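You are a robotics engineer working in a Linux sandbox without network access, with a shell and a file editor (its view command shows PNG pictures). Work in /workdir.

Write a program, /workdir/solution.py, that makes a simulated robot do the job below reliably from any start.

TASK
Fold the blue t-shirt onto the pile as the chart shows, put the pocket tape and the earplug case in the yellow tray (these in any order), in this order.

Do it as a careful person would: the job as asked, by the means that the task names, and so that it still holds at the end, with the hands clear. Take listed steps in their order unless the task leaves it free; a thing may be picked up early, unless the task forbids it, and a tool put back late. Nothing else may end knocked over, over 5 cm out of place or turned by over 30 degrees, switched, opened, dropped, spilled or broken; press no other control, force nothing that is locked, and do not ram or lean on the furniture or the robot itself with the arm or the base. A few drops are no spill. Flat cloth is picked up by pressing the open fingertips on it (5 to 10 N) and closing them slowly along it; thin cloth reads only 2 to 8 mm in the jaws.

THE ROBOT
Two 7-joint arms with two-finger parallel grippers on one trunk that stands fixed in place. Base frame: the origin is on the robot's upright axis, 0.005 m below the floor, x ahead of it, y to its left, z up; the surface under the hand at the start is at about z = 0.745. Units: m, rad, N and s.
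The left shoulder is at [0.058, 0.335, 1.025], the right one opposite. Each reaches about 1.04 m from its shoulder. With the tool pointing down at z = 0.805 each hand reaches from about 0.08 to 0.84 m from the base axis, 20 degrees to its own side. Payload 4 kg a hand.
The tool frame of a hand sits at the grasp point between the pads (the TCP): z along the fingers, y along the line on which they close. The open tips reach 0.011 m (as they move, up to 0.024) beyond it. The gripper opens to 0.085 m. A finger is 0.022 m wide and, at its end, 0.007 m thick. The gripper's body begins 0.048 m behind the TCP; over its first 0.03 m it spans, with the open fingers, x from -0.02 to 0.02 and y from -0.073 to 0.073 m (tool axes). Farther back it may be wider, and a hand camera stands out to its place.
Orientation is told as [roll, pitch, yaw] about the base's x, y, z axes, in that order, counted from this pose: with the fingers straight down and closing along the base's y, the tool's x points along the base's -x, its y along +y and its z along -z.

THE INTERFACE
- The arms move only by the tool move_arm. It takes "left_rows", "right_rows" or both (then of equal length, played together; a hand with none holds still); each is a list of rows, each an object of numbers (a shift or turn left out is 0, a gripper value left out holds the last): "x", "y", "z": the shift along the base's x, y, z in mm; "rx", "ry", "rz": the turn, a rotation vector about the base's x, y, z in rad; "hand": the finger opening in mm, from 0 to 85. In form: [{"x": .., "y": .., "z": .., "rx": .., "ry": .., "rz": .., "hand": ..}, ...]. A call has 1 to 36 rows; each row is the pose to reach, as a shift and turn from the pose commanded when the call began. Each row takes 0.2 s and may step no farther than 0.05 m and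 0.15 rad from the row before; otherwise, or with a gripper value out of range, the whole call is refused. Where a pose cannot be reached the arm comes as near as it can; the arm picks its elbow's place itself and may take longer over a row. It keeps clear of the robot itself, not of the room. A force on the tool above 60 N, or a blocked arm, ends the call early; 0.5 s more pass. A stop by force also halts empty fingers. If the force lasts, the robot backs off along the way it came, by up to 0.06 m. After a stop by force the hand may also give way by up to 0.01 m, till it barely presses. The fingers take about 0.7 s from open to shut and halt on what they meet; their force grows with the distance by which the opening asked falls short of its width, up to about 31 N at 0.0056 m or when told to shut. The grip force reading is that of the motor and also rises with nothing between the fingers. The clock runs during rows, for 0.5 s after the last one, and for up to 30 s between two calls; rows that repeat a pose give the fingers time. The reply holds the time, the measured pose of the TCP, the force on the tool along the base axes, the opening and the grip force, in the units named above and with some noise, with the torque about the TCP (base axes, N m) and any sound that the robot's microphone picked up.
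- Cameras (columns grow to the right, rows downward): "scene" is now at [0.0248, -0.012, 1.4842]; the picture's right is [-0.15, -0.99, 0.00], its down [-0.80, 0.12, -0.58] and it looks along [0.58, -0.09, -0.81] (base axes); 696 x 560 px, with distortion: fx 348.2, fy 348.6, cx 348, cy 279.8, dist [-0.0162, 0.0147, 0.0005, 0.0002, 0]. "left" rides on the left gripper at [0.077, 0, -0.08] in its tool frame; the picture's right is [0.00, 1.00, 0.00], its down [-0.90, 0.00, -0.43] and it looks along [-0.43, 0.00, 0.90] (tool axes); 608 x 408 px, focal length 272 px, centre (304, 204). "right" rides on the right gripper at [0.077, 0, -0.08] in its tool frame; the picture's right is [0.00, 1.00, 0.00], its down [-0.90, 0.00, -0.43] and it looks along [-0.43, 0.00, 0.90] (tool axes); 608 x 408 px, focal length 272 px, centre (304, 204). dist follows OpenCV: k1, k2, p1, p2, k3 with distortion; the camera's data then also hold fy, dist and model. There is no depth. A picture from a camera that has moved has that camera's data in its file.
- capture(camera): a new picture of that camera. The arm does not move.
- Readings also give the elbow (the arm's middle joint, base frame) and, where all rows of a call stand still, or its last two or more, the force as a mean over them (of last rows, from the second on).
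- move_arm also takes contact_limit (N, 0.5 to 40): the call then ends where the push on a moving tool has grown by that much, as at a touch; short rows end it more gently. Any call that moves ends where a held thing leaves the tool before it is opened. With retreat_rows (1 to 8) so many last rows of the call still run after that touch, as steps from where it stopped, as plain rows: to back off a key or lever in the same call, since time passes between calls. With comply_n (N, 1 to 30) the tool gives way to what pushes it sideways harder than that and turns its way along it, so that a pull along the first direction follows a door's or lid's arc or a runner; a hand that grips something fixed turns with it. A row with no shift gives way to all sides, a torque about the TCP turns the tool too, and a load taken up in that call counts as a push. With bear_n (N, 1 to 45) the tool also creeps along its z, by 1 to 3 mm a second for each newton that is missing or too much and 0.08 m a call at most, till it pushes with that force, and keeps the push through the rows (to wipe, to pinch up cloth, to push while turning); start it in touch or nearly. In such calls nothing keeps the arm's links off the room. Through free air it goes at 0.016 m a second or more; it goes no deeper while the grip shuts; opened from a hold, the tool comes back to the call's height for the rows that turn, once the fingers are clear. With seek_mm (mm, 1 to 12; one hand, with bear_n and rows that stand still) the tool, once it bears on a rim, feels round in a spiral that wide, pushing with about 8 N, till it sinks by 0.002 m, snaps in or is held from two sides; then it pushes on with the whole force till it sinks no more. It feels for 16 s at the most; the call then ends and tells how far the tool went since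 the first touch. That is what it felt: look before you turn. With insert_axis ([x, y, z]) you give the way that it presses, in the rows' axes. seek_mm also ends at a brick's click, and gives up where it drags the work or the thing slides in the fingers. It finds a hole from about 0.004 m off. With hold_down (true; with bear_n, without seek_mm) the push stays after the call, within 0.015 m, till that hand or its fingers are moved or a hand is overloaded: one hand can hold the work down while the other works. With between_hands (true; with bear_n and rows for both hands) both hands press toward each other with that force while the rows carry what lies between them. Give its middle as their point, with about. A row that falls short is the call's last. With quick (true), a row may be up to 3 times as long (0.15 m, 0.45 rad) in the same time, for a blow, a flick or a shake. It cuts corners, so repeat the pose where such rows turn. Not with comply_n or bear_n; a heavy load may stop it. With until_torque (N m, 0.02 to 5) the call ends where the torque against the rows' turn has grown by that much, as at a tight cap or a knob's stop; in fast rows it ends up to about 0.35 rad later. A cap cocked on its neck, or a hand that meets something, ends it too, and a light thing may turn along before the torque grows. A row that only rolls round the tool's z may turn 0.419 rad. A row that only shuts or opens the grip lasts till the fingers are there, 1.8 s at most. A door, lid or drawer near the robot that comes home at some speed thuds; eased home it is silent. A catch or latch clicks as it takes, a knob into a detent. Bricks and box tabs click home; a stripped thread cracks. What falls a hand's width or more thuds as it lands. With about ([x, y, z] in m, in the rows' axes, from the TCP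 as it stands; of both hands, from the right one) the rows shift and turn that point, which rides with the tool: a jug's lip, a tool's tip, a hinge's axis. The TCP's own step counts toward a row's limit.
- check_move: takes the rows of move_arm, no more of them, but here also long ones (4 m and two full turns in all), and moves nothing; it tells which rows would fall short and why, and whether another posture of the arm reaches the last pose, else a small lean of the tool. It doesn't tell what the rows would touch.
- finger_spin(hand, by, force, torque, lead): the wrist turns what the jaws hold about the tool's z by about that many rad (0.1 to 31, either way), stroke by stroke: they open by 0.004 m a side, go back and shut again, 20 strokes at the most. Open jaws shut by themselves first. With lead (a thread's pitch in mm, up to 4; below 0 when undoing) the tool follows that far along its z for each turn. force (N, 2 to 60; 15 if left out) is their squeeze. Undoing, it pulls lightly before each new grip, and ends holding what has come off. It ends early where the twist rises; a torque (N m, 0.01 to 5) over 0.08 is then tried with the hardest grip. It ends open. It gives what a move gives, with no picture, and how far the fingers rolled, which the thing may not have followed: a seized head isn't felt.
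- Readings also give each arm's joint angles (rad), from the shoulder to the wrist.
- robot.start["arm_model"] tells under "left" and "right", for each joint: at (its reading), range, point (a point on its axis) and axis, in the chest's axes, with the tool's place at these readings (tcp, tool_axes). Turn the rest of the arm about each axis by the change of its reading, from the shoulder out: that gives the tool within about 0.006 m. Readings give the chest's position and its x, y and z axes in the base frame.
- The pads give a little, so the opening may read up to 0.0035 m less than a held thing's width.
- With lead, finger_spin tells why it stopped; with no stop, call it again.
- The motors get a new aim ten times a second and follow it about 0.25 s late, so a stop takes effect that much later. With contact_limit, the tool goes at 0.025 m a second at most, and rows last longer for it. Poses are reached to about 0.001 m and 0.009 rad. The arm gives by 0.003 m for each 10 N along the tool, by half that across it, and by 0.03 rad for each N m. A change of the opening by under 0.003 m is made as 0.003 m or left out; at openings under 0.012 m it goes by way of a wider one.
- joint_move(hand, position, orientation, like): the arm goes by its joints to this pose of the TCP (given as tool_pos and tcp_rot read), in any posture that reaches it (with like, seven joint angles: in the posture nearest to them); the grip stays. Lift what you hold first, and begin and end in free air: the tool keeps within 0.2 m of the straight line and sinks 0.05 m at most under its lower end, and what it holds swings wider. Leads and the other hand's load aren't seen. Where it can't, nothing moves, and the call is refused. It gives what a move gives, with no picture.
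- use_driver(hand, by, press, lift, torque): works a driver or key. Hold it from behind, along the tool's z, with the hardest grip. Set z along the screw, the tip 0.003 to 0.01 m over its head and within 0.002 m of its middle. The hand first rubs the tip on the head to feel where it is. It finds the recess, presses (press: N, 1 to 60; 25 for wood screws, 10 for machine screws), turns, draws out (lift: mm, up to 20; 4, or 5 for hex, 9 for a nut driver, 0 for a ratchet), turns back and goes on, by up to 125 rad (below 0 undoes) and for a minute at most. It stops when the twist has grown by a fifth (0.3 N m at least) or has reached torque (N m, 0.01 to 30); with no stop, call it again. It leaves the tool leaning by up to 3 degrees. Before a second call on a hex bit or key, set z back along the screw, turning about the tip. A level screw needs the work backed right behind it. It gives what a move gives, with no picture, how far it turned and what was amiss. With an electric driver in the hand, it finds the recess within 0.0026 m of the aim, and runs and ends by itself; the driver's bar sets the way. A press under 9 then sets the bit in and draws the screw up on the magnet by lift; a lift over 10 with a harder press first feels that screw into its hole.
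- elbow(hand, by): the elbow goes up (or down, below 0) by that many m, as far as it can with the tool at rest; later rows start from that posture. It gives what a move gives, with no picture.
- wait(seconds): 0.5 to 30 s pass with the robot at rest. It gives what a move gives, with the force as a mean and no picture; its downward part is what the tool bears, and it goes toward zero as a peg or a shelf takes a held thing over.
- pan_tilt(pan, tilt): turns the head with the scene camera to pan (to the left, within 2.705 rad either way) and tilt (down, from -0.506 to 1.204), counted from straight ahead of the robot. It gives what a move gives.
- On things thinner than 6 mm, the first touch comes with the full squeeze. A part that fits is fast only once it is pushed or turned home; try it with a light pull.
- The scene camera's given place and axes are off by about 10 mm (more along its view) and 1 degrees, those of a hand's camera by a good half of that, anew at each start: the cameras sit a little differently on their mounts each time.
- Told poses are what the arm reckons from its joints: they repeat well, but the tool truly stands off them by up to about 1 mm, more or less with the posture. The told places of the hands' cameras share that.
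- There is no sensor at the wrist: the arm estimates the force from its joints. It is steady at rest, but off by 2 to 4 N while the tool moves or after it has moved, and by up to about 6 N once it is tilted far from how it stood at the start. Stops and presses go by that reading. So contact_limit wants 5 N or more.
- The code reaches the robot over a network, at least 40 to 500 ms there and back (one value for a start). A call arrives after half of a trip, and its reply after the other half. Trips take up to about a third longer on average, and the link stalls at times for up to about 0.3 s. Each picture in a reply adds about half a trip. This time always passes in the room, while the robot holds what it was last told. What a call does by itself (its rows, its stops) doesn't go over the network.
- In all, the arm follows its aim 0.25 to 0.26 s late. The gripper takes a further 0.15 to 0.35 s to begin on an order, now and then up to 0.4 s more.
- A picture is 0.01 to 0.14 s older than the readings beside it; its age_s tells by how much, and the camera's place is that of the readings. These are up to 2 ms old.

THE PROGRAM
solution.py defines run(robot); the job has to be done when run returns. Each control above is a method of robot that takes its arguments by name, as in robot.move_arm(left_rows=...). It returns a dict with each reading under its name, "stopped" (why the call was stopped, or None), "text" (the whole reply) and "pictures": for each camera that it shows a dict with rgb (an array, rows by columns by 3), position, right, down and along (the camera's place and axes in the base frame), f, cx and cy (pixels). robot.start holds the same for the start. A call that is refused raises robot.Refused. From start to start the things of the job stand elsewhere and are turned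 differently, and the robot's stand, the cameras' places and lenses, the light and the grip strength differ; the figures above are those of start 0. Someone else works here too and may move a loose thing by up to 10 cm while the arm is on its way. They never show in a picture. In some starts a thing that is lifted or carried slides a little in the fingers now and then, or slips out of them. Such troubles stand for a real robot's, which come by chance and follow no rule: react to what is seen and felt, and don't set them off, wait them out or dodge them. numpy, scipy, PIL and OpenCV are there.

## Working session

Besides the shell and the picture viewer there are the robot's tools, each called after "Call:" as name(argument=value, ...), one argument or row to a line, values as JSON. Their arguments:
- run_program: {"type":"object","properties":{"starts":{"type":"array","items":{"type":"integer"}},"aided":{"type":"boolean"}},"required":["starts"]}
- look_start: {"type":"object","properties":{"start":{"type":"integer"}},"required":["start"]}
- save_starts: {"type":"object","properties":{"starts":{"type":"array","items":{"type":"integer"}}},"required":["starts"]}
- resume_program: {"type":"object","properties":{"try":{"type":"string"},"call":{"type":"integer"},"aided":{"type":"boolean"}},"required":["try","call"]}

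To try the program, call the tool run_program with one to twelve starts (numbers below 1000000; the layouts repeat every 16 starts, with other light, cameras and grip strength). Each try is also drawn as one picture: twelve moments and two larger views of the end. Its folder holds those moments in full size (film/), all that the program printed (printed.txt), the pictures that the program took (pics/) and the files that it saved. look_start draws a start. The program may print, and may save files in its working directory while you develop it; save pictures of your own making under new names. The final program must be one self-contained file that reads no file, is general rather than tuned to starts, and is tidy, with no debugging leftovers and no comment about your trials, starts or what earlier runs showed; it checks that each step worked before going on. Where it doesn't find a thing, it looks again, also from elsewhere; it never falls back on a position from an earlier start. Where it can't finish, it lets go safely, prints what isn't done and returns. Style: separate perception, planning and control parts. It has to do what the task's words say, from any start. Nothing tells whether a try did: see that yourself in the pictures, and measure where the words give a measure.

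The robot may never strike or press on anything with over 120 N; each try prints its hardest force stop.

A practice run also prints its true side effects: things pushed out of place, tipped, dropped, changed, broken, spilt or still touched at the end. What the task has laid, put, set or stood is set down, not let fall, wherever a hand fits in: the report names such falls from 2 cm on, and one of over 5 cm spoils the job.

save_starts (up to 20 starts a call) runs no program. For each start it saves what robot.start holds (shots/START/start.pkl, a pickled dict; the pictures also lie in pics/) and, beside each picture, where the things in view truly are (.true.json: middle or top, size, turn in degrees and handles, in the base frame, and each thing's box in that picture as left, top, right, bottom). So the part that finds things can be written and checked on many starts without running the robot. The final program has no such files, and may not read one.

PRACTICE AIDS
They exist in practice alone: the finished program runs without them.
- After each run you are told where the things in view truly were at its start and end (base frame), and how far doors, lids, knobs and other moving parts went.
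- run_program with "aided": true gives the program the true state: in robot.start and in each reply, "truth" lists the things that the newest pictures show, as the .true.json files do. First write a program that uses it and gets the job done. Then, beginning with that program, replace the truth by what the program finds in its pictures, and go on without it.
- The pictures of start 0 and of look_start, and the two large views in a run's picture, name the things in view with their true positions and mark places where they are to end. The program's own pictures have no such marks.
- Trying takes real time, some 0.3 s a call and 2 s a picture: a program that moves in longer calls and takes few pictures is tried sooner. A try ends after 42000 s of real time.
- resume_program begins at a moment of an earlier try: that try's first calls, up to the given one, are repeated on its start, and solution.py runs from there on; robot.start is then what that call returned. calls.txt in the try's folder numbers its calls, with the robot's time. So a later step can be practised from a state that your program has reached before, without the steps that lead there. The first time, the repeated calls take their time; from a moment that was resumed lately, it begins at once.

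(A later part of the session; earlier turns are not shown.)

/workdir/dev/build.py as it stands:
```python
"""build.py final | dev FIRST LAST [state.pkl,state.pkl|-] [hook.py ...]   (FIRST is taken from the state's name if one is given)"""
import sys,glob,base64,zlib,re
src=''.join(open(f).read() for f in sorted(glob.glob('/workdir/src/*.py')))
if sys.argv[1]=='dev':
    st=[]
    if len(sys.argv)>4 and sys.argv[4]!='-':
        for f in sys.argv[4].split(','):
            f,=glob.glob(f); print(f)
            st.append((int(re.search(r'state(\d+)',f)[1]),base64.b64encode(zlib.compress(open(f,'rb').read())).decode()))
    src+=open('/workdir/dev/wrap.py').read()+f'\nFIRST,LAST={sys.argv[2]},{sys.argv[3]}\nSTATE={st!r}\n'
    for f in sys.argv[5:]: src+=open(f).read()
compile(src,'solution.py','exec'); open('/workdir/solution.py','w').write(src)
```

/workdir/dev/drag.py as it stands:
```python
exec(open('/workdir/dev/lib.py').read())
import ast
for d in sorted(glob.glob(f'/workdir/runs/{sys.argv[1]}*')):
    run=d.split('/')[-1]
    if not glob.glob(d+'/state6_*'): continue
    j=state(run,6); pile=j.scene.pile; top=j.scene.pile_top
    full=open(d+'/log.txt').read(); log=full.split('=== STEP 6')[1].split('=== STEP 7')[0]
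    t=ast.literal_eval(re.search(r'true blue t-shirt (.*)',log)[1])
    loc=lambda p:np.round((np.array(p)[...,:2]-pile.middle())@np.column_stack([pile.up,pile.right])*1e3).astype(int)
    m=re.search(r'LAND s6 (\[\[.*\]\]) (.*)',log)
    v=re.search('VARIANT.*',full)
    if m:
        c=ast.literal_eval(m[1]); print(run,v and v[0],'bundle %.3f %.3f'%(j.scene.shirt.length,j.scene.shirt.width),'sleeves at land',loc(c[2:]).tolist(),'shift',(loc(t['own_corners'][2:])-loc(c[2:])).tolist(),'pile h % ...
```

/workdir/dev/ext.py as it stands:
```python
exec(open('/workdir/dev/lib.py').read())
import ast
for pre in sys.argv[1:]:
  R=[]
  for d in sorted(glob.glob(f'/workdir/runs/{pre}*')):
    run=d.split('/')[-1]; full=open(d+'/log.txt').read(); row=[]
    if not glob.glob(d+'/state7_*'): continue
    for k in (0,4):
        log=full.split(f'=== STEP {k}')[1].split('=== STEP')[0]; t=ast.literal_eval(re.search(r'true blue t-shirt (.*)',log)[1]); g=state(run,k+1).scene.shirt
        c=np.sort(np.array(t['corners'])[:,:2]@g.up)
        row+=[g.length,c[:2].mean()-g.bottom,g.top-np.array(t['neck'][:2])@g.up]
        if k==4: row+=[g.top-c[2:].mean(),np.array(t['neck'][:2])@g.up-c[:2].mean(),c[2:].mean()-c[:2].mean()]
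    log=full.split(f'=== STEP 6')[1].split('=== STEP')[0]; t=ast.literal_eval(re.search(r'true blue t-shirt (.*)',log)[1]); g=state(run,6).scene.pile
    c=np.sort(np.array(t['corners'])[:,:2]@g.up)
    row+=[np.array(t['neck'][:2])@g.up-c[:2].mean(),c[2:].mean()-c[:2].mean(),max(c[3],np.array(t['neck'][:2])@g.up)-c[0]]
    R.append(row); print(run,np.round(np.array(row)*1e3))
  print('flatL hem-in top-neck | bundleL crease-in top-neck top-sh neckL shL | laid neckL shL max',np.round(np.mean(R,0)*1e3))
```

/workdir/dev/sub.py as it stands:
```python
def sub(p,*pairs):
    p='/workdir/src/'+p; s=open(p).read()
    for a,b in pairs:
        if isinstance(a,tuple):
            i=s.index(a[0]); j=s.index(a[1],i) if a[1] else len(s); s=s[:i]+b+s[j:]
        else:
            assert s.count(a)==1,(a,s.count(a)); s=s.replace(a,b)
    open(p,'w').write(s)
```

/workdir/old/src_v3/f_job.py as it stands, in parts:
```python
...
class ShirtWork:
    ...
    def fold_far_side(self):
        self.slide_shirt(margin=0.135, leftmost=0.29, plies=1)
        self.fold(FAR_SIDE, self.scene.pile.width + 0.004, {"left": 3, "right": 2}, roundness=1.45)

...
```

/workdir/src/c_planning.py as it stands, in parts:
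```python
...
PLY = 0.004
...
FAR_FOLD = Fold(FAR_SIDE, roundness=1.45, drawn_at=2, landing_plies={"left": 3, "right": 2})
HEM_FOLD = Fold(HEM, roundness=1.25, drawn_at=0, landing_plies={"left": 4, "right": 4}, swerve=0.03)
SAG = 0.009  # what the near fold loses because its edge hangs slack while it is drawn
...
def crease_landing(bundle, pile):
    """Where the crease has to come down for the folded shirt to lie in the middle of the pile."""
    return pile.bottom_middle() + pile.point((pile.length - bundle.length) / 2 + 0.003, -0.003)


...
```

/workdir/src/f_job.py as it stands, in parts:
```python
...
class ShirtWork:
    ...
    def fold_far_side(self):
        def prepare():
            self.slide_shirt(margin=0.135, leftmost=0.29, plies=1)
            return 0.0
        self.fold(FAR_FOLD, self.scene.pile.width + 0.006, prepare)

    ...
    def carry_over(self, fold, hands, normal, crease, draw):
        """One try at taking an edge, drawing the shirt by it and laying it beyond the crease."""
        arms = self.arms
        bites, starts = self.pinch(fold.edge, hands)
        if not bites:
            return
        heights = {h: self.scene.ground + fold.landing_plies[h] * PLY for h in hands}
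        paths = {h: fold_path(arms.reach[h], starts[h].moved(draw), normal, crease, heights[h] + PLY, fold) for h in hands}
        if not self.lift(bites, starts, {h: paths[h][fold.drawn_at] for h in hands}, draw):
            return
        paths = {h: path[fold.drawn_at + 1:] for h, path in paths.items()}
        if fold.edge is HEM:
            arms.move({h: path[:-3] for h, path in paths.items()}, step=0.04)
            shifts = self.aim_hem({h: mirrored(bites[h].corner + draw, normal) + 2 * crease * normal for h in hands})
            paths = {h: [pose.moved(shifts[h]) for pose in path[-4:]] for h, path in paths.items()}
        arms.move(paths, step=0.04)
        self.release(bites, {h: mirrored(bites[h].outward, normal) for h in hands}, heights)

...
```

Call:
run_program(
  starts=[69,75,76,77,78,79,81,82,83,84,85,87],
  aided=true,
)

```text
start 69: the program ran to its end; ended at 423 s after 207 calls; force stops 0; side effects: ww tray was pushed out of place; ww pile was pushed out of place; picture: runs/055_start69/film.png
truly, at the start (base frame, m): blue t-shirt middle [0.683, -0.281, 0.738], its own corners (two of the hem, then the upper outer ends) [[0.932, -0.647, 0.738], [0.435, -0.649, 0.738], [0.32, -0.1, 0.737], [1.044, -0.097, 0.737]], the middle of its top edge [0.682, 0.032, 0.738], 100% lying open; pocket tape middle [0.359, 0.125, 0.749], turned -89.0 degrees; yellow tray top [0.486, 0.143, 0.74], turned -90.0 degrees; earplug case middle [0.395, 0.287, 0.746], turned -93.0 degrees; yellow tray middle [0.486, 0.143, 0.751], turned -90.0 degrees
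truly, at the end (base frame, m): blue t-shirt middle [0.501, -0.365, 0.786], its own corners (two of the hem, then the upper outer ends) [[0.608, -0.269, 0.786], [0.618, -0.423, 0.789], [0.522, -0.284, 0.796], [0.57, -0.409, 0.787]], the middle of its top edge [0.679, -0.325, 0.787], 29% lying open; pocket tape middle [0.686, 0.257, 0.749], turned -89.0 degrees; yellow tray top [0.834, 0.273, 0.74], turned -90.0 degrees; earplug case middle [0.686, 0.318, 0.746], turned -90.0 degrees; folded t-shirt middle [0.519, -0.35, 0.765], turned -79.0 degrees; folded t-shirt middle [0.535, -0.346, 0.745], turned -82.0 degrees
real 2974

start 75: the program ran to its end; ended at 427 s after 225 calls; force stops 0; side effects: ww pile was pushed out of place; ww tray was pushed out of place; picture: runs/055_start75/film.png
truly, at the start (base frame, m): blue t-shirt middle [0.726, -0.307, 0.738], its own corners (two of the hem, then the upper outer ends) [[0.956, -0.686, 0.737], [0.459, -0.662, 0.737], [0.373, -0.107, 0.737], [1.097, -0.143, 0.737]], the middle of its top edge [0.742, 0.006, 0.737], 100% lying open; pocket tape middle [0.385, 0.092, 0.748], turned -77.0 degrees; yellow tray top [0.552, 0.127, 0.739], turned -93.0 degrees; earplug case middle [0.43, 0.203, 0.745], turned 146.0 degrees; yellow tray middle [0.552, 0.127, 0.75], turned -93.0 degrees
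truly, at the end (base frame, m): blue t-shirt middle [0.495, -0.371, 0.786], its own corners (two of the hem, then the upper outer ends) [[0.633, -0.369, 0.789], [0.588, -0.445, 0.782], [0.554, -0.309, 0.789], [0.541, -0.48, 0.784]], the middle of its top edge [0.66, -0.42, 0.787], 28% lying open; pocket tape middle [0.718, 0.237, 0.748], turned -93.0 degrees; yellow tray top [0.858, 0.244, 0.739], turned -93.0 degrees; earplug case middle [0.722, 0.297, 0.745], turned 87.0 degrees; folded t-shirt middle [0.52, -0.382, 0.765], turned -105.0 degrees; folded t-shirt middle [0.533, -0.392, 0.745], turned -107.0 degrees
real 3066

start 76: the program ran to its end; ended at 396 s after 203 calls; force stops 0; side effects: ww tray was pushed out of place; ww pile was pushed out of place; picture: runs/055_start76/film.png
truly, at the start (base frame, m): blue t-shirt middle [0.762, -0.294, 0.734], its own corners (two of the hem, then the upper outer ends) [[0.992, -0.673, 0.734], [0.495, -0.649, 0.734], [0.41, -0.094, 0.733], [1.133, -0.13, 0.733]], the middle of its top edge [0.778, 0.019, 0.734], 100% lying open; pocket tape middle [0.456, 0.038, 0.745], turned -86.0 degrees; yellow tray top [0.589, 0.14, 0.736], turned -93.0 degrees; earplug case middle [0.491, 0.26, 0.742], turned -162.0 degrees; yellow tray middle [0.589, 0.14, 0.747], turned -93.0 degrees
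truly, at the end (base frame, m): blue t-shirt middle [0.525, -0.401, 0.783], its own corners (two of the hem, then the upper outer ends) [[0.659, -0.325, 0.784], [0.631, -0.436, 0.779], [0.553, -0.333, 0.793], [0.562, -0.464, 0.785]], the middle of its top edge [0.71, -0.391, 0.773], 27% lying open; pocket tape middle [0.732, 0.248, 0.745], turned -89.0 degrees; yellow tray top [0.881, 0.259, 0.736], turned -93.0 degrees; earplug case middle [0.736, 0.309, 0.742], turned -93.0 degrees; folded t-shirt middle [0.549, -0.398, 0.761], turned -88.0 degrees; folded t-shirt middle [0.565, -0.401, 0.741], turned -90.0 degrees
real 2928

start 77: the program ran to its end; ended at 471 s after 203 calls; force stops 0; side effects: ww tray was pushed out of place; ww pile was pushed out of place; picture: runs/055_start77/film.png
truly, at the start (base frame, m): blue t-shirt middle [0.714, -0.199, 0.752], its own corners (two of the hem, then the upper outer ends) [[0.962, -0.567, 0.752], [0.465, -0.566, 0.752], [0.352, -0.016, 0.751], [1.076, -0.017, 0.751]], the middle of its top edge [0.714, 0.114, 0.751], 100% lying open; pocket tape middle [0.372, 0.381, 0.763], turned -125.0 degrees; yellow tray top [0.519, 0.226, 0.754], turned -90.0 degrees; earplug case middle [0.449, 0.094, 0.76], turned 162.0 degrees; yellow tray middle [0.519, 0.226, 0.765], turned -90.0 degrees
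truly, at the end (base frame, m): blue t-shirt middle [0.513, -0.385, 0.8], its own corners (two of the hem, then the upper outer ends) [[0.655, -0.351, 0.807], [0.578, -0.492, 0.803], [0.525, -0.333, 0.798], [0.554, -0.453, 0.8]], the middle of its top edge [0.681, -0.437, 0.799], 28% lying open; pocket tape middle [0.694, 0.342, 0.763], turned -90.0 degrees; yellow tray top [0.84, 0.36, 0.754], turned -90.0 degrees; earplug case middle [0.692, 0.402, 0.76], turned -90.0 degrees; folded t-shirt middle [0.534, -0.378, 0.779], turned -105.0 degrees; folded t-shirt middle [0.546, -0.383, 0.759], turned -108.0 degrees
real 3199

start 78: the program ran to its end; ended at 420 s after 204 calls; force stops 0; side effects: ww pile was pushed out of place; ww tray was pushed out of place; picture: runs/055_start78/film.png
truly, at the start (base frame, m): blue t-shirt middle [0.776, -0.238, 0.738], its own corners (two of the hem, then the upper outer ends) [[1.011, -0.614, 0.738], [0.513, -0.596, 0.738], [0.421, -0.042, 0.737], [1.144, -0.069, 0.737]], the middle of its top edge [0.787, 0.075, 0.738], 100% lying open; pocket tape middle [0.438, 0.088, 0.749], turned -77.0 degrees; yellow tray top [0.596, 0.194, 0.74], turned -92.0 degrees; earplug case middle [0.429, 0.166, 0.746], turned -120.0 degrees; yellow tray middle [0.596, 0.194, 0.751], turned -92.0 degrees
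truly, at the end (base frame, m): blue t-shirt middle [0.528, -0.392, 0.786], its own corners (two of the hem, then the upper outer ends) [[0.665, -0.338, 0.784], [0.613, -0.465, 0.788], [0.55, -0.328, 0.797], [0.596, -0.466, 0.785]], the middle of its top edge [0.702, -0.397, 0.784], 28% lying open; pocket tape middle [0.745, 0.365, 0.749], turned 88.0 degrees; yellow tray top [0.89, 0.313, 0.74], turned -92.0 degrees; earplug case middle [0.741, 0.303, 0.746], turned -92.0 degrees; folded t-shirt middle [0.557, -0.392, 0.765], turned -90.0 degrees; folded t-shirt middle [0.575, -0.401, 0.745], turned -93.0 degrees
real 2891

start 79: the program ran to its end; ended at 402 s after 208 calls; force stops 0; side effects: ww pile was pushed out of place; ww tray was pushed out of place; picture: runs/055_start79/film.png
truly, at the start (base frame, m): blue t-shirt middle [0.719, -0.238, 0.74], its own corners (two of the hem, then the upper outer ends) [[0.982, -0.596, 0.74], [0.485, -0.615, 0.74], [0.351, -0.07, 0.739], [1.074, -0.042, 0.739]], the middle of its top edge [0.707, 0.075, 0.74], 100% lying open; pocket tape middle [0.35, 0.121, 0.751], turned -78.0 degrees; yellow tray top [0.508, 0.179, 0.742], turned -88.0 degrees; earplug case middle [0.445, 0.286, 0.748], turned 16.0 degrees; yellow tray middle [0.508, 0.179, 0.753], turned -88.0 degrees
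truly, at the end (base frame, m): blue t-shirt middle [0.517, -0.382, 0.788], its own corners (two of the hem, then the upper outer ends) [[0.622, -0.297, 0.792], [0.644, -0.362, 0.786], [0.515, -0.309, 0.794], [0.595, -0.433, 0.786]], the middle of its top edge [0.683, -0.323, 0.78], 28% lying open; pocket tape middle [0.672, 0.297, 0.751], turned -89.0 degrees; yellow tray top [0.818, 0.317, 0.742], turned -88.0 degrees; earplug case middle [0.67, 0.356, 0.748], turned 92.0 degrees; folded t-shirt middle [0.549, -0.362, 0.767], turned -70.0 degrees; folded t-shirt middle [0.56, -0.367, 0.747], turned -72.0 degrees
real 2987

start 81: the program ran to its end; ended at 434 s after 205 calls; force stops 0; side effects: ww tray was pushed out of place; ww pile was pushed out of place; picture: runs/055_start81/film.png
truly, at the start (base frame, m): blue t-shirt middle [0.723, -0.247, 0.74], its own corners (two of the hem, then the upper outer ends) [[0.937, -0.636, 0.739], [0.442, -0.59, 0.739], [0.379, -0.033, 0.739], [1.1, -0.099, 0.739]], the middle of its top edge [0.751, 0.065, 0.739], 100% lying open; pocket tape middle [0.423, 0.203, 0.751], turned -82.0 degrees; yellow tray top [0.567, 0.193, 0.742], turned -95.0 degrees; earplug case middle [0.41, 0.288, 0.748], turned -131.0 degrees; yellow tray middle [0.567, 0.193, 0.753], turned -95.0 degrees
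truly, at the end (base frame, m): blue t-shirt middle [0.486, -0.397, 0.788], its own corners (two of the hem, then the upper outer ends) [[0.631, -0.376, 0.786], [0.555, -0.489, 0.788], [0.538, -0.328, 0.79], [0.525, -0.469, 0.786]], the middle of its top edge [0.661, -0.433, 0.778], 27% lying open; pocket tape middle [0.749, 0.353, 0.751], turned 85.0 degrees; yellow tray top [0.893, 0.294, 0.742], turned -95.0 degrees; earplug case middle [0.743, 0.291, 0.748], turned -95.0 degrees; folded t-shirt middle [0.512, -0.4, 0.767], turned -102.0 degrees; folded t-shirt middle [0.526, -0.415, 0.747], turned -105.0 degrees
real 3055

start 82: the program ran to its end; ended at 487 s after 209 calls; force stops 0; side effects: ww tray was pushed out of place; ww pile was pushed out of place; picture: runs/055_start82/film.png
truly, at the start (base frame, m): blue t-shirt middle [0.692, -0.173, 0.743], its own corners (two of the hem, then the upper outer ends) [[0.978, -0.513, 0.743], [0.483, -0.565, 0.743], [0.313, -0.03, 0.742], [1.033, 0.045, 0.742]], the middle of its top edge [0.659, 0.138, 0.743], 100% lying open; pocket tape middle [0.325, 0.132, 0.754], turned -55.0 degrees; yellow tray top [0.454, 0.229, 0.745], turned -84.0 degrees; earplug case middle [0.308, 0.324, 0.751], turned -105.0 degrees; yellow tray middle [0.454, 0.229, 0.756], turned -84.0 degrees
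truly, at the end (base frame, m): blue t-shirt middle [0.492, -0.32, 0.792], its own corners (two of the hem, then the upper outer ends) [[0.589, -0.209, 0.79], [0.62, -0.327, 0.788], [0.5, -0.255, 0.805], [0.559, -0.371, 0.789]], the middle of its top edge [0.67, -0.287, 0.791], 28% lying open; pocket tape middle [0.63, 0.362, 0.754], turned -85.0 degrees; yellow tray top [0.773, 0.389, 0.745], turned -84.0 degrees; earplug case middle [0.625, 0.42, 0.751], turned -85.0 degrees; folded t-shirt middle [0.514, -0.305, 0.77], turned -81.0 degrees; folded t-shirt middle [0.531, -0.308, 0.75], turned -84.0 degrees
real 3147

start 83: the program ran to its end; ended at 435 s after 201 calls; force stops 0; side effects: ww pile was pushed out of place; ww tray was pushed out of place; picture: runs/055_start83/film.png
truly, at the start (base frame, m): blue t-shirt middle [0.739, -0.256, 0.745], its own corners (two of the hem, then the upper outer ends) [[0.998, -0.617, 0.745], [0.5, -0.63, 0.745], [0.373, -0.084, 0.744], [1.096, -0.065, 0.744]], the middle of its top edge [0.731, 0.057, 0.744], 100% lying open; pocket tape middle [0.382, 0.166, 0.756], turned -97.0 degrees; yellow tray top [0.533, 0.163, 0.747], turned -88.0 degrees; earplug case middle [0.39, 0.321, 0.753], turned 120.0 degrees; yellow tray middle [0.533, 0.163, 0.758], turned -88.0 degrees
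truly, at the end (base frame, m): blue t-shirt middle [0.497, -0.342, 0.793], its own corners (two of the hem, then the upper outer ends) [[0.621, -0.297, 0.791], [0.637, -0.368, 0.788], [0.515, -0.269, 0.803], [0.568, -0.425, 0.791]], the middle of its top edge [0.675, -0.309, 0.784], 27% lying open; pocket tape middle [0.676, 0.288, 0.756], turned -89.0 degrees; yellow tray top [0.825, 0.306, 0.747], turned -89.0 degrees; earplug case middle [0.675, 0.349, 0.753], turned -89.0 degrees; folded t-shirt middle [0.529, -0.338, 0.772], turned -84.0 degrees; folded t-shirt middle [0.546, -0.34, 0.752], turned -87.0 degrees
real 2928

start 84: the program ran to its end; ended at 425 s after 200 calls; force stops 0; side effects: ww tray was pushed out of place; ww pile was pushed out of place; picture: runs/055_start84/film.png
truly, at the start (base frame, m): blue t-shirt middle [0.759, -0.153, 0.75], its own corners (two of the hem, then the upper outer ends) [[1.018, -0.513, 0.749], [0.521, -0.527, 0.749], [0.392, 0.019, 0.749], [1.116, 0.04, 0.749]], the middle of its top edge [0.75, 0.16, 0.749], 100% lying open; pocket tape middle [0.455, 0.119, 0.761], turned -89.0 degrees; yellow tray top [0.552, 0.266, 0.752], turned -88.0 degrees; earplug case middle [0.497, 0.417, 0.758], turned -22.0 degrees; yellow tray middle [0.552, 0.266, 0.763], turned -88.0 degrees
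truly, at the end (base frame, m): blue t-shirt middle [0.527, -0.344, 0.798], its own corners (two of the hem, then the upper outer ends) [[0.665, -0.289, 0.794], [0.623, -0.39, 0.796], [0.574, -0.273, 0.802], [0.577, -0.415, 0.799]], the middle of its top edge [0.71, -0.353, 0.788], 29% lying open; pocket tape middle [0.697, 0.379, 0.761], turned 91.0 degrees; yellow tray top [0.843, 0.397, 0.752], turned -88.0 degrees; earplug case middle [0.696, 0.436, 0.758], turned 91.0 degrees; folded t-shirt middle [0.548, -0.339, 0.777], turned -89.0 degrees; folded t-shirt middle [0.565, -0.348, 0.757], turned -92.0 degrees
real 2954

start 85: the program ran to its end; ended at 406 s after 204 calls; force stops 0; side effects: ww pile was pushed out of place; ww tray was pushed out of place; picture: runs/055_start85/film.png
truly, at the start (base frame, m): blue t-shirt middle [0.683, -0.281, 0.741], its own corners (two of the hem, then the upper outer ends) [[0.932, -0.647, 0.741], [0.435, -0.649, 0.741], [0.32, -0.1, 0.741], [1.044, -0.097, 0.741]], the middle of its top edge [0.682, 0.032, 0.741], 100% lying open; pocket tape middle [0.359, 0.125, 0.752], turned -89.0 degrees; yellow tray top [0.486, 0.143, 0.743], turned -90.0 degrees; earplug case middle [0.395, 0.287, 0.749], turned -93.0 degrees; yellow tray middle [0.486, 0.143, 0.754], turned -90.0 degrees
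truly, at the end (base frame, m): blue t-shirt middle [0.492, -0.378, 0.79], its own corners (two of the hem, then the upper outer ends) [[0.619, -0.315, 0.794], [0.596, -0.407, 0.787], [0.491, -0.317, 0.797], [0.55, -0.444, 0.8]], the middle of its top edge [0.668, -0.359, 0.794], 28% lying open; pocket tape middle [0.689, 0.257, 0.752], turned -90.0 degrees; yellow tray top [0.837, 0.273, 0.743], turned -90.0 degrees; earplug case middle [0.689, 0.318, 0.749], turned -90.0 degrees; folded t-shirt middle [0.516, -0.367, 0.769], turned -84.0 degrees; folded t-shirt middle [0.532, -0.368, 0.748], turned -87.0 degrees
real 2847

start 87: the program ran to its end; ended at 410 s after 207 calls; force stops 0; side effects: ww pile was pushed out of place; ww tray was pushed out of place; picture: runs/055_start87/film.png
truly, at the start (base frame, m): blue t-shirt middle [0.683, -0.25, 0.743], its own corners (two of the hem, then the upper outer ends) [[0.912, -0.63, 0.742], [0.415, -0.604, 0.742], [0.331, -0.049, 0.742], [1.054, -0.087, 0.742]], the middle of its top edge [0.699, 0.063, 0.742], 100% lying open; pocket tape middle [0.365, 0.161, 0.753], turned 124.0 degrees; yellow tray top [0.51, 0.185, 0.744], turned -93.0 degrees; earplug case middle [0.355, 0.285, 0.75], turned 135.0 degrees; yellow tray middle [0.51, 0.185, 0.755], turned -93.0 degrees
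truly, at the end (base frame, m): blue t-shirt middle [0.485, -0.393, 0.791], its own corners (two of the hem, then the upper outer ends) [[0.599, -0.302, 0.791], [0.594, -0.457, 0.791], [0.513, -0.325, 0.8], [0.556, -0.445, 0.794]], the middle of its top edge [0.661, -0.379, 0.784], 28% lying open; pocket tape middle [0.723, 0.353, 0.753], turned -93.0 degrees; yellow tray top [0.868, 0.302, 0.744], turned -93.0 degrees; earplug case middle [0.72, 0.296, 0.75], turned 87.0 degrees; folded t-shirt middle [0.511, -0.387, 0.77], turned -84.0 degrees; folded t-shirt middle [0.527, -0.384, 0.749], turned -86.0 degrees
real 3021
```

```bash
cd /workdir; python3 dev/flap.py 055; python3 dev/hemc.py 055 4 left >/dev/null; cp /tmp/a.png /tmp/b.png; python3 dev/drag.py 055; python3 dev/skew2.py 055; python3 dev/ext.py 055 | tail -1; python3 dev/stack.py 055
```

```text
             near0  near1  dnear   far0   dfar swingL  leanL swingR  leanR    inL    inR shiftL shiftR   gap0   gap1     wl     wr   hemy
055_start69    -31    -96    -65     43     12    -47     11     -2     -0   -118    109      9      9    228    228      3      4   -332 
055_start75    -26    -44    -18     27     14    -43     11     -3     -0   -105    117     26     25    223    223      2      4   -338 
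055_start76    -23    -52    -28     29     40    -42      9     -2     -0   -108    108     25     22    219    217      3      4   -322 
055_start77    -26    -94    -68     41     24    -26      8     -0     -0   -117    110      3      3    227    227      3      4   -291 
055_start78    -38    -80    -42     51     -4    -21     10     -1     -0   -114    115     14     15    228    229      2      4   -285 
055_start79    -25    -48    -23     25     23    -28     10     -3     -0   -108    106     22     22    215    215      4      4   -293 
055_start81    -31    -81    -50     32     30    -11      6     -1      0   -117    113      0      2    228    230      3      3   -272 
055_start82    -30    -39     -9     29     58    -33     11     -3     -1   -112    108     24     24    221    222      3      7   -301 
055_start83    -35    -47    -12     23     18    -29     10     -4      0   -106    114     21     23    218    221      3      3   -305 
055_start84    -31    -57    -26     47     -2    -24     12      1     -0   -119    112     -7     -7    231    231      2      4   -293 
055_start85    -28    -53    -25     22     22    -42     13     -2     -0   -107    106     22     21    214    214      2      4   -337 
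055_start87    -35    -80    -46     34     35    -17      8     -2     -0   -115    113     16     15    229    228      3      3   -283 
corr          0.11   0.98   1.00  -0.58   0.21  -0.22   0.49  -0.49  -0.05   0.70   0.01   0.57   0.60  -0.59  -0.55  -0.29   0.36  -0.24
055_start69 None bundle 0.384 0.284 sleeves at land [[12, -64], [36, 69]] shift [[0, 0], [1, -1]] pile h 36.6 top 37
055_start75 None bundle 0.385 0.283 sleeves at land [[-23, -461], [-187, -420]] shift [[41, 380], [235, 508]] pile h 38.3 top 33
055_start76 None bundle 0.382 0.281 sleeves at land [[8, -65], [13, 67]] shift [[0, 1], [0, 0]] pile h 38.3 top 35
055_start77 None bundle 0.386 0.288 sleeves at land [[-23, -45], [36, 62]] shift [[0, -1], [0, 0]] pile h 36.9 top 36
055_start78 None bundle 0.379 0.282 sleeves at land [[-6, -61], [42, 74]] shift [[1, -2], [0, 0]] pile h 37.7 top 35
055_start79 None bundle 0.378 0.281 sleeves at land [[1, -61], [29, 83]] shift [[-1, -1], [0, 0]] pile h 36.9 top 37
055_start81 None bundle 0.380 0.277 sleeves at land [[14, -77], [30, 63]] shift [[-1, -1], [0, 0]] pile h 37.1 top 33
055_start82 None bundle 0.386 0.285 sleeves at land [[-8, -57], [31, 67]] shift [[-1, 0], [1, 0]] pile h 38.4 top 37
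055_start83 None bundle 0.383 0.270 sleeves at land [[-2, -71], [36, 89]] shift [[-1, 0], [0, 0]] pile h 38.3 top 35
055_start84 None bundle 0.386 0.277 sleeves at land [[30, -70], [32, 72]] shift [[0, 0], [-1, 0]] pile h 38.5 top 32
055_start85 None bundle 0.383 0.278 sleeves at land [[-19, -54], [28, 79]] shift [[1, 0], [-1, 0]] pile h 38.9 top 35
055_start87 None bundle 0.382 0.282 sleeves at land [[6, -60], [35, 64]] shift [[0, 0], [0, 0]] pile h 38.8 top 34
            centre  croff  shoff    crL    crR  hangL  hangR stripL stripR  sideL  sideR  leanL leanR0  leanR     wl     wr
055_start69   12.1   18.0   -9.4 -189.6 -171.3  256.6  247.5   72.7   87.8   22.4   19.0   -7.1    1.9    2.4    8.8    7.6
055_start75   -6.3  -15.0   -9.7 -169.9 -179.6  242.0  228.6   91.7   98.7   12.9   17.5  -12.3   -0.1    0.2    8.3    8.3
055_start76    2.5    0.9   -8.1 -177.1 -179.0  255.1  253.6   74.7   82.7   19.7   14.7  -17.2    0.5    1.1    8.8    9.2
055_start77    7.2    7.9   -7.0 -179.3 -171.6  254.0  248.9   73.9   78.4   21.9   21.2  -14.5    1.2    1.0    8.7    8.4
055_start78    0.9   -3.6   -9.4 -184.4 -179.6  259.1  254.8   82.0   72.1   18.0   10.2  -17.0    1.7    2.5    8.4    7.6
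055_start79    7.2    5.3   -1.2 -181.7 -179.8  261.0  252.7   75.3   76.3   13.2   14.9  -10.0    2.0    2.0    9.7    8.4
055_start81    0.9    0.9   -9.7 -183.1 -177.5  255.8  253.2   79.0   76.8   15.5   13.0  -14.0    2.1    2.5    8.5    9.2
055_start82    6.2   12.0  -12.7 -185.6 -161.2  256.4  238.7   68.3   77.5   22.2   22.2   -2.8    0.9    1.1    9.1    9.1
055_start83    0.2    3.9   -1.6 -186.4 -180.4  258.9  253.0   76.7   44.0    7.4   45.4   -6.3    1.8    2.0    6.8    7.6
055_start84    0.6   -7.7    0.0 -170.5 -183.4  256.2  262.1   85.5   70.1   15.2   22.9  -12.9    3.1    3.3    9.9    8.4
055_start85    7.2    7.1  -11.1 -183.3 -172.6  265.5  247.8   71.6   76.5   23.1   13.2  -12.1    2.1    2.6    9.2    7.6
055_start87    4.0    8.5  -14.0 -185.1 -184.0  253.6  259.3   71.9   72.2   22.5    8.9  -11.7    2.0    2.4    8.2    7.5
mean           3.5    3.2   -7.8 -181.3 -176.7  256.2  250.0   76.9   76.1   17.8   18.6  -11.5    1.6    1.9    8.7    8.2
sd             4.6    8.5    4.4    5.9    6.2    5.3    8.6    6.4   12.2    4.8    9.2    4.2    0.8    0.8    0.8    0.6
corr          0.91   1.00  -0.28  -0.82   0.57   0.50   0.13  -0.92  -0.14   0.55   0.04   0.51   0.22   0.17   0.02  -0.16
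flatL hem-in top-neck | bundleL crease-in top-neck top-sh neckL shL | laid neckL shL max [697.  -2.  19. 383.   2.  19.  27. 362. 353. 333. 330. 341.]
055_start69 pile 0.353 0.270 stack 0.363 0.291 corners [[140, -130], [-190, -119], [-171, 155], [164, 111]] hem [[99, -63], [81, 90]] neck [159, 5] top 37 true pile [[-3, 1]]
055_start75 pile 0.350 0.270 stack 0.364 0.278 corners [[-170, -151], [-180, 121], [148, 108], [164, -128]] hem [[109, -43], [85, 42]] neck [148, -1] top 33 true pile [[3, -2]]
055_start76 pile 0.352 0.270 stack 0.365 0.278 corners [[153, -124], [-177, -136], [-179, 138], [157, 108]] hem [[115, -69], [83, 41]] neck [163, -1] top 35 true pile [[2, 0]]
055_start77 pile 0.354 0.271 stack 0.362 0.286 corners [[-179, -135], [-172, 151], [156, 112], [149, -126]] hem [[107, -63], [70, 93]] neck [155, 13] top 36 true pile [[-3, -5]]
055_start78 pile 0.352 0.270 stack 0.364 0.280 corners [[157, -123], [-184, -140], [-180, 133], [147, 105]] hem [[110, -54], [59, 73]] neck [148, 5] top 35 true pile [[3, 1]]
055_start79 pile 0.351 0.270 stack 0.363 0.278 corners [[155, -114], [-182, -132], [-180, 143], [149, 112]] hem [[104, -34], [101, 35]] neck [151, 13] top 37 true pile [[12, 0]]
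055_start81 pile 0.352 0.271 stack 0.356 0.280 corners [[-183, -136], [-178, 138], [152, 107], [152, -126]] hem [[114, -51], [64, 76]] neck [155, -1] top 33 true pile [[3, -2]]
055_start82 pile 0.351 0.269 stack 0.356 0.284 corners [[139, -135], [-186, -129], [-161, 154], [155, 110]] hem [[86, -89], [99, 33]] neck [155, 1] top 37 true pile [[-2, -5]]
055_start83 pile 0.350 0.269 stack 0.356 0.272 corners [[149, -129], [-186, -127], [-180, 135], [117, 126]] hem [[100, -33], [110, 39]] neck [153, -16] top 35 true pile [[5, -1]]
055_start84 pile 0.351 0.270 stack 0.370 0.282 corners [[-171, -145], [-183, 129], [149, 115], [171, -115]] hem [[121, -53], [78, 48]] neck [165, 12] top 32 true pile [[4, -4]]
055_start85 pile 0.350 0.268 stack 0.359 0.276 corners [[154, -122], [-183, -129], [-173, 143], [152, 100]] hem [[109, -42], [77, 47]] neck [153, 7] top 35 true pile [[1, -1]]
055_start87 pile 0.351 0.269 stack 0.358 0.285 corners [[140, -132], [-185, -128], [-184, 145], [147, 104]] hem [[94, -74], [72, 80]] neck [147, 9] top 34 true pile [[-3, 1]]
```

View /tmp/a.png

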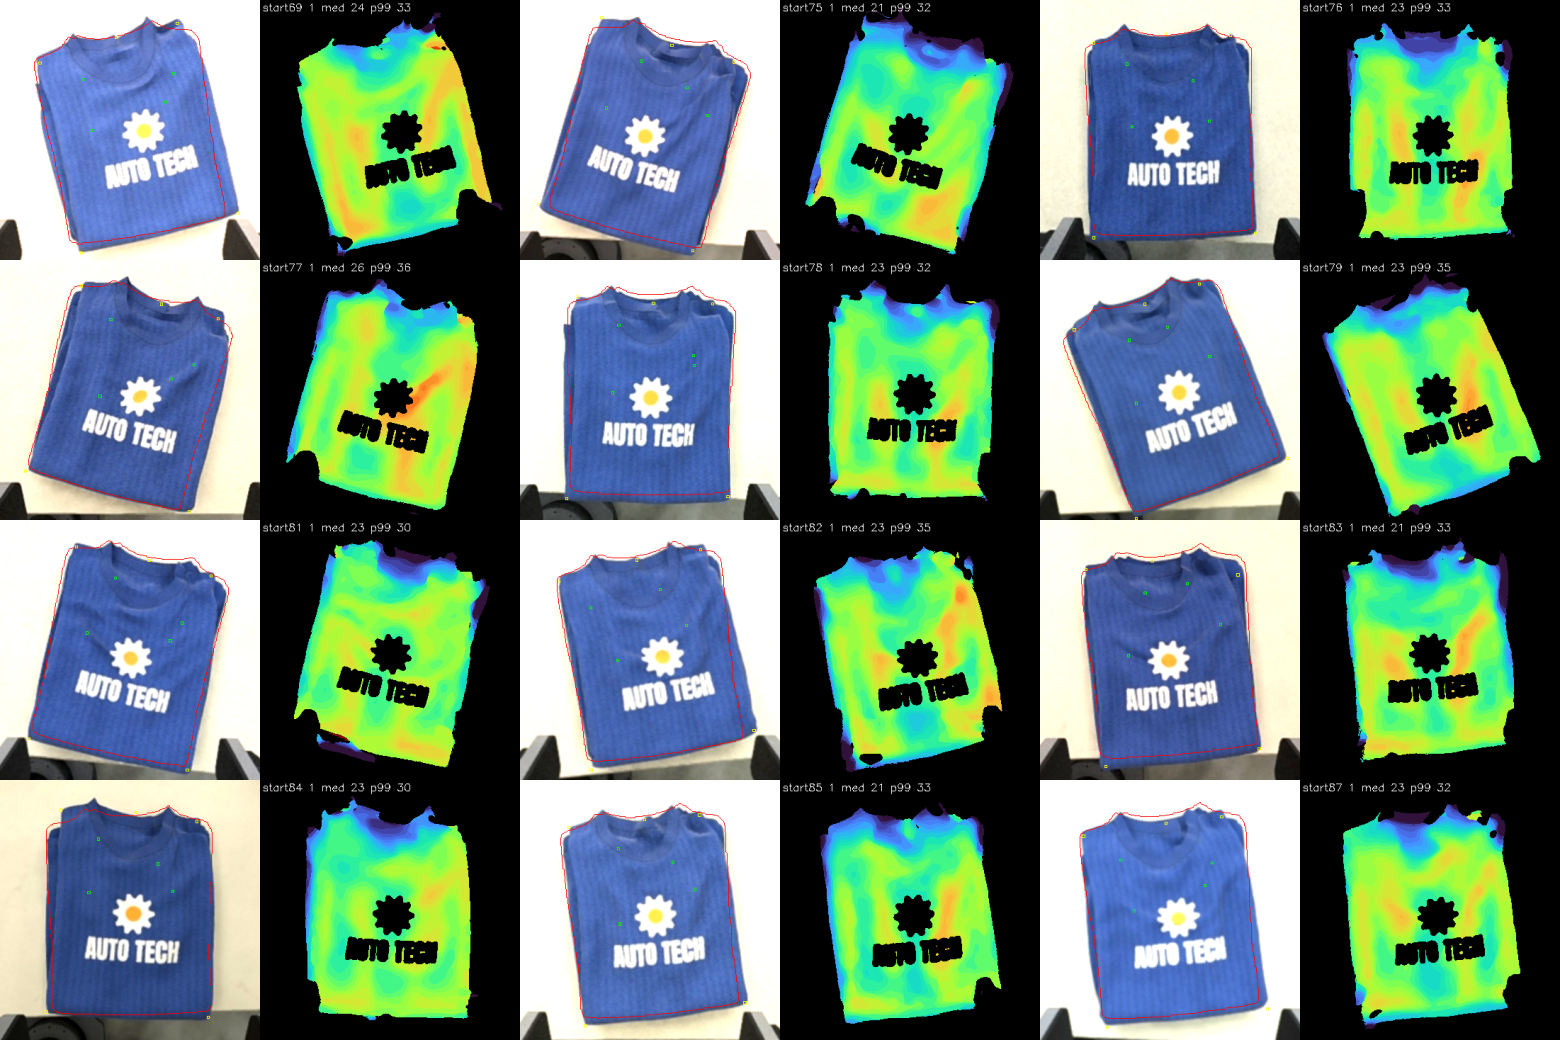

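View /tmp/b.png

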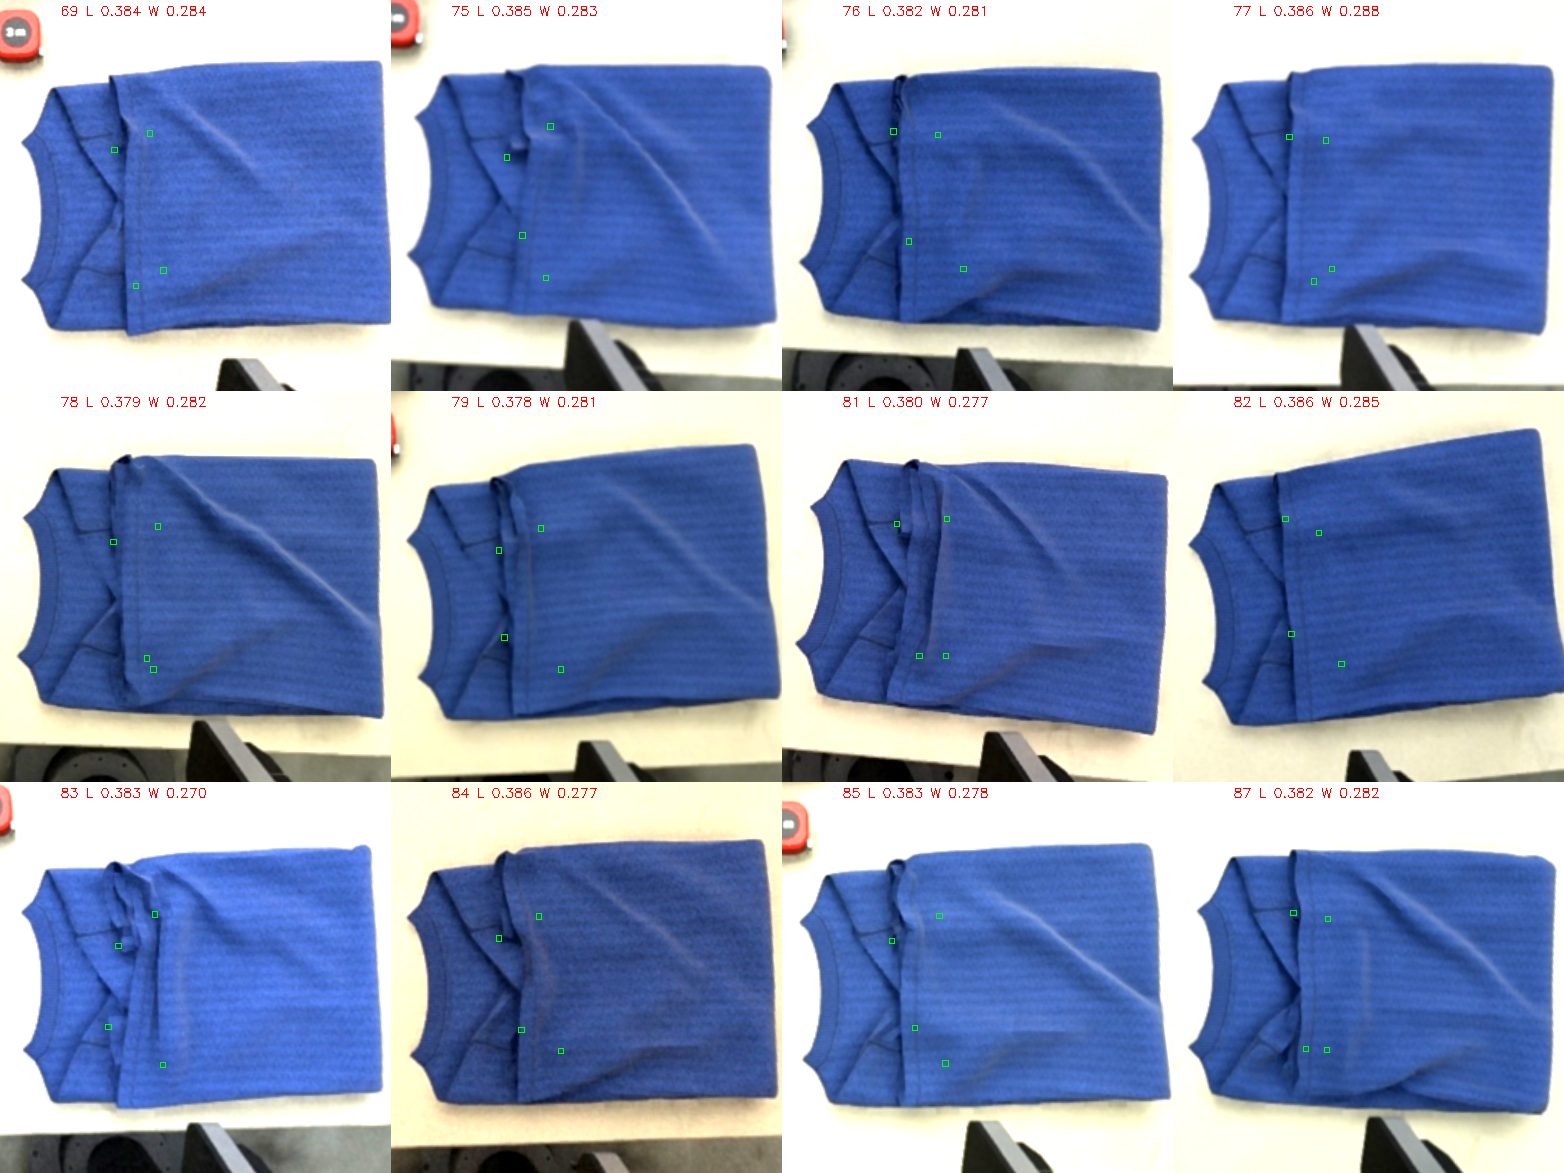

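```bash
cd /workdir && cat > /tmp/e.py <<'E'
exec(open('/workdir/dev/sub.py').read())
sub('c_planning.py',("swerve=0.03)","swerve=0.022)"),("+ 0.003, -0.003)","+ 0.003, -0.0045)"))
sub('f_job.py',
 ('''crease, heights[h] + PLY, fold) for h in hands}''','''crease, heights[h] + PLY, fold)
                 for h in hands}'''),
 ("self.scene.pile.width + 0.006","self.scene.pile.width + 0.004"))
E
python3 /tmp/e.py; awk 'length>121{print FILENAME": "FNR}' src/*.py; python3 dev/build.py final; cp solution.py old/solution_056.py; cp -r src old/src_v10; python3 -m pyflakes solution.py 2>&1 | head
```

```text
python3.13: No module named pyflakes
```

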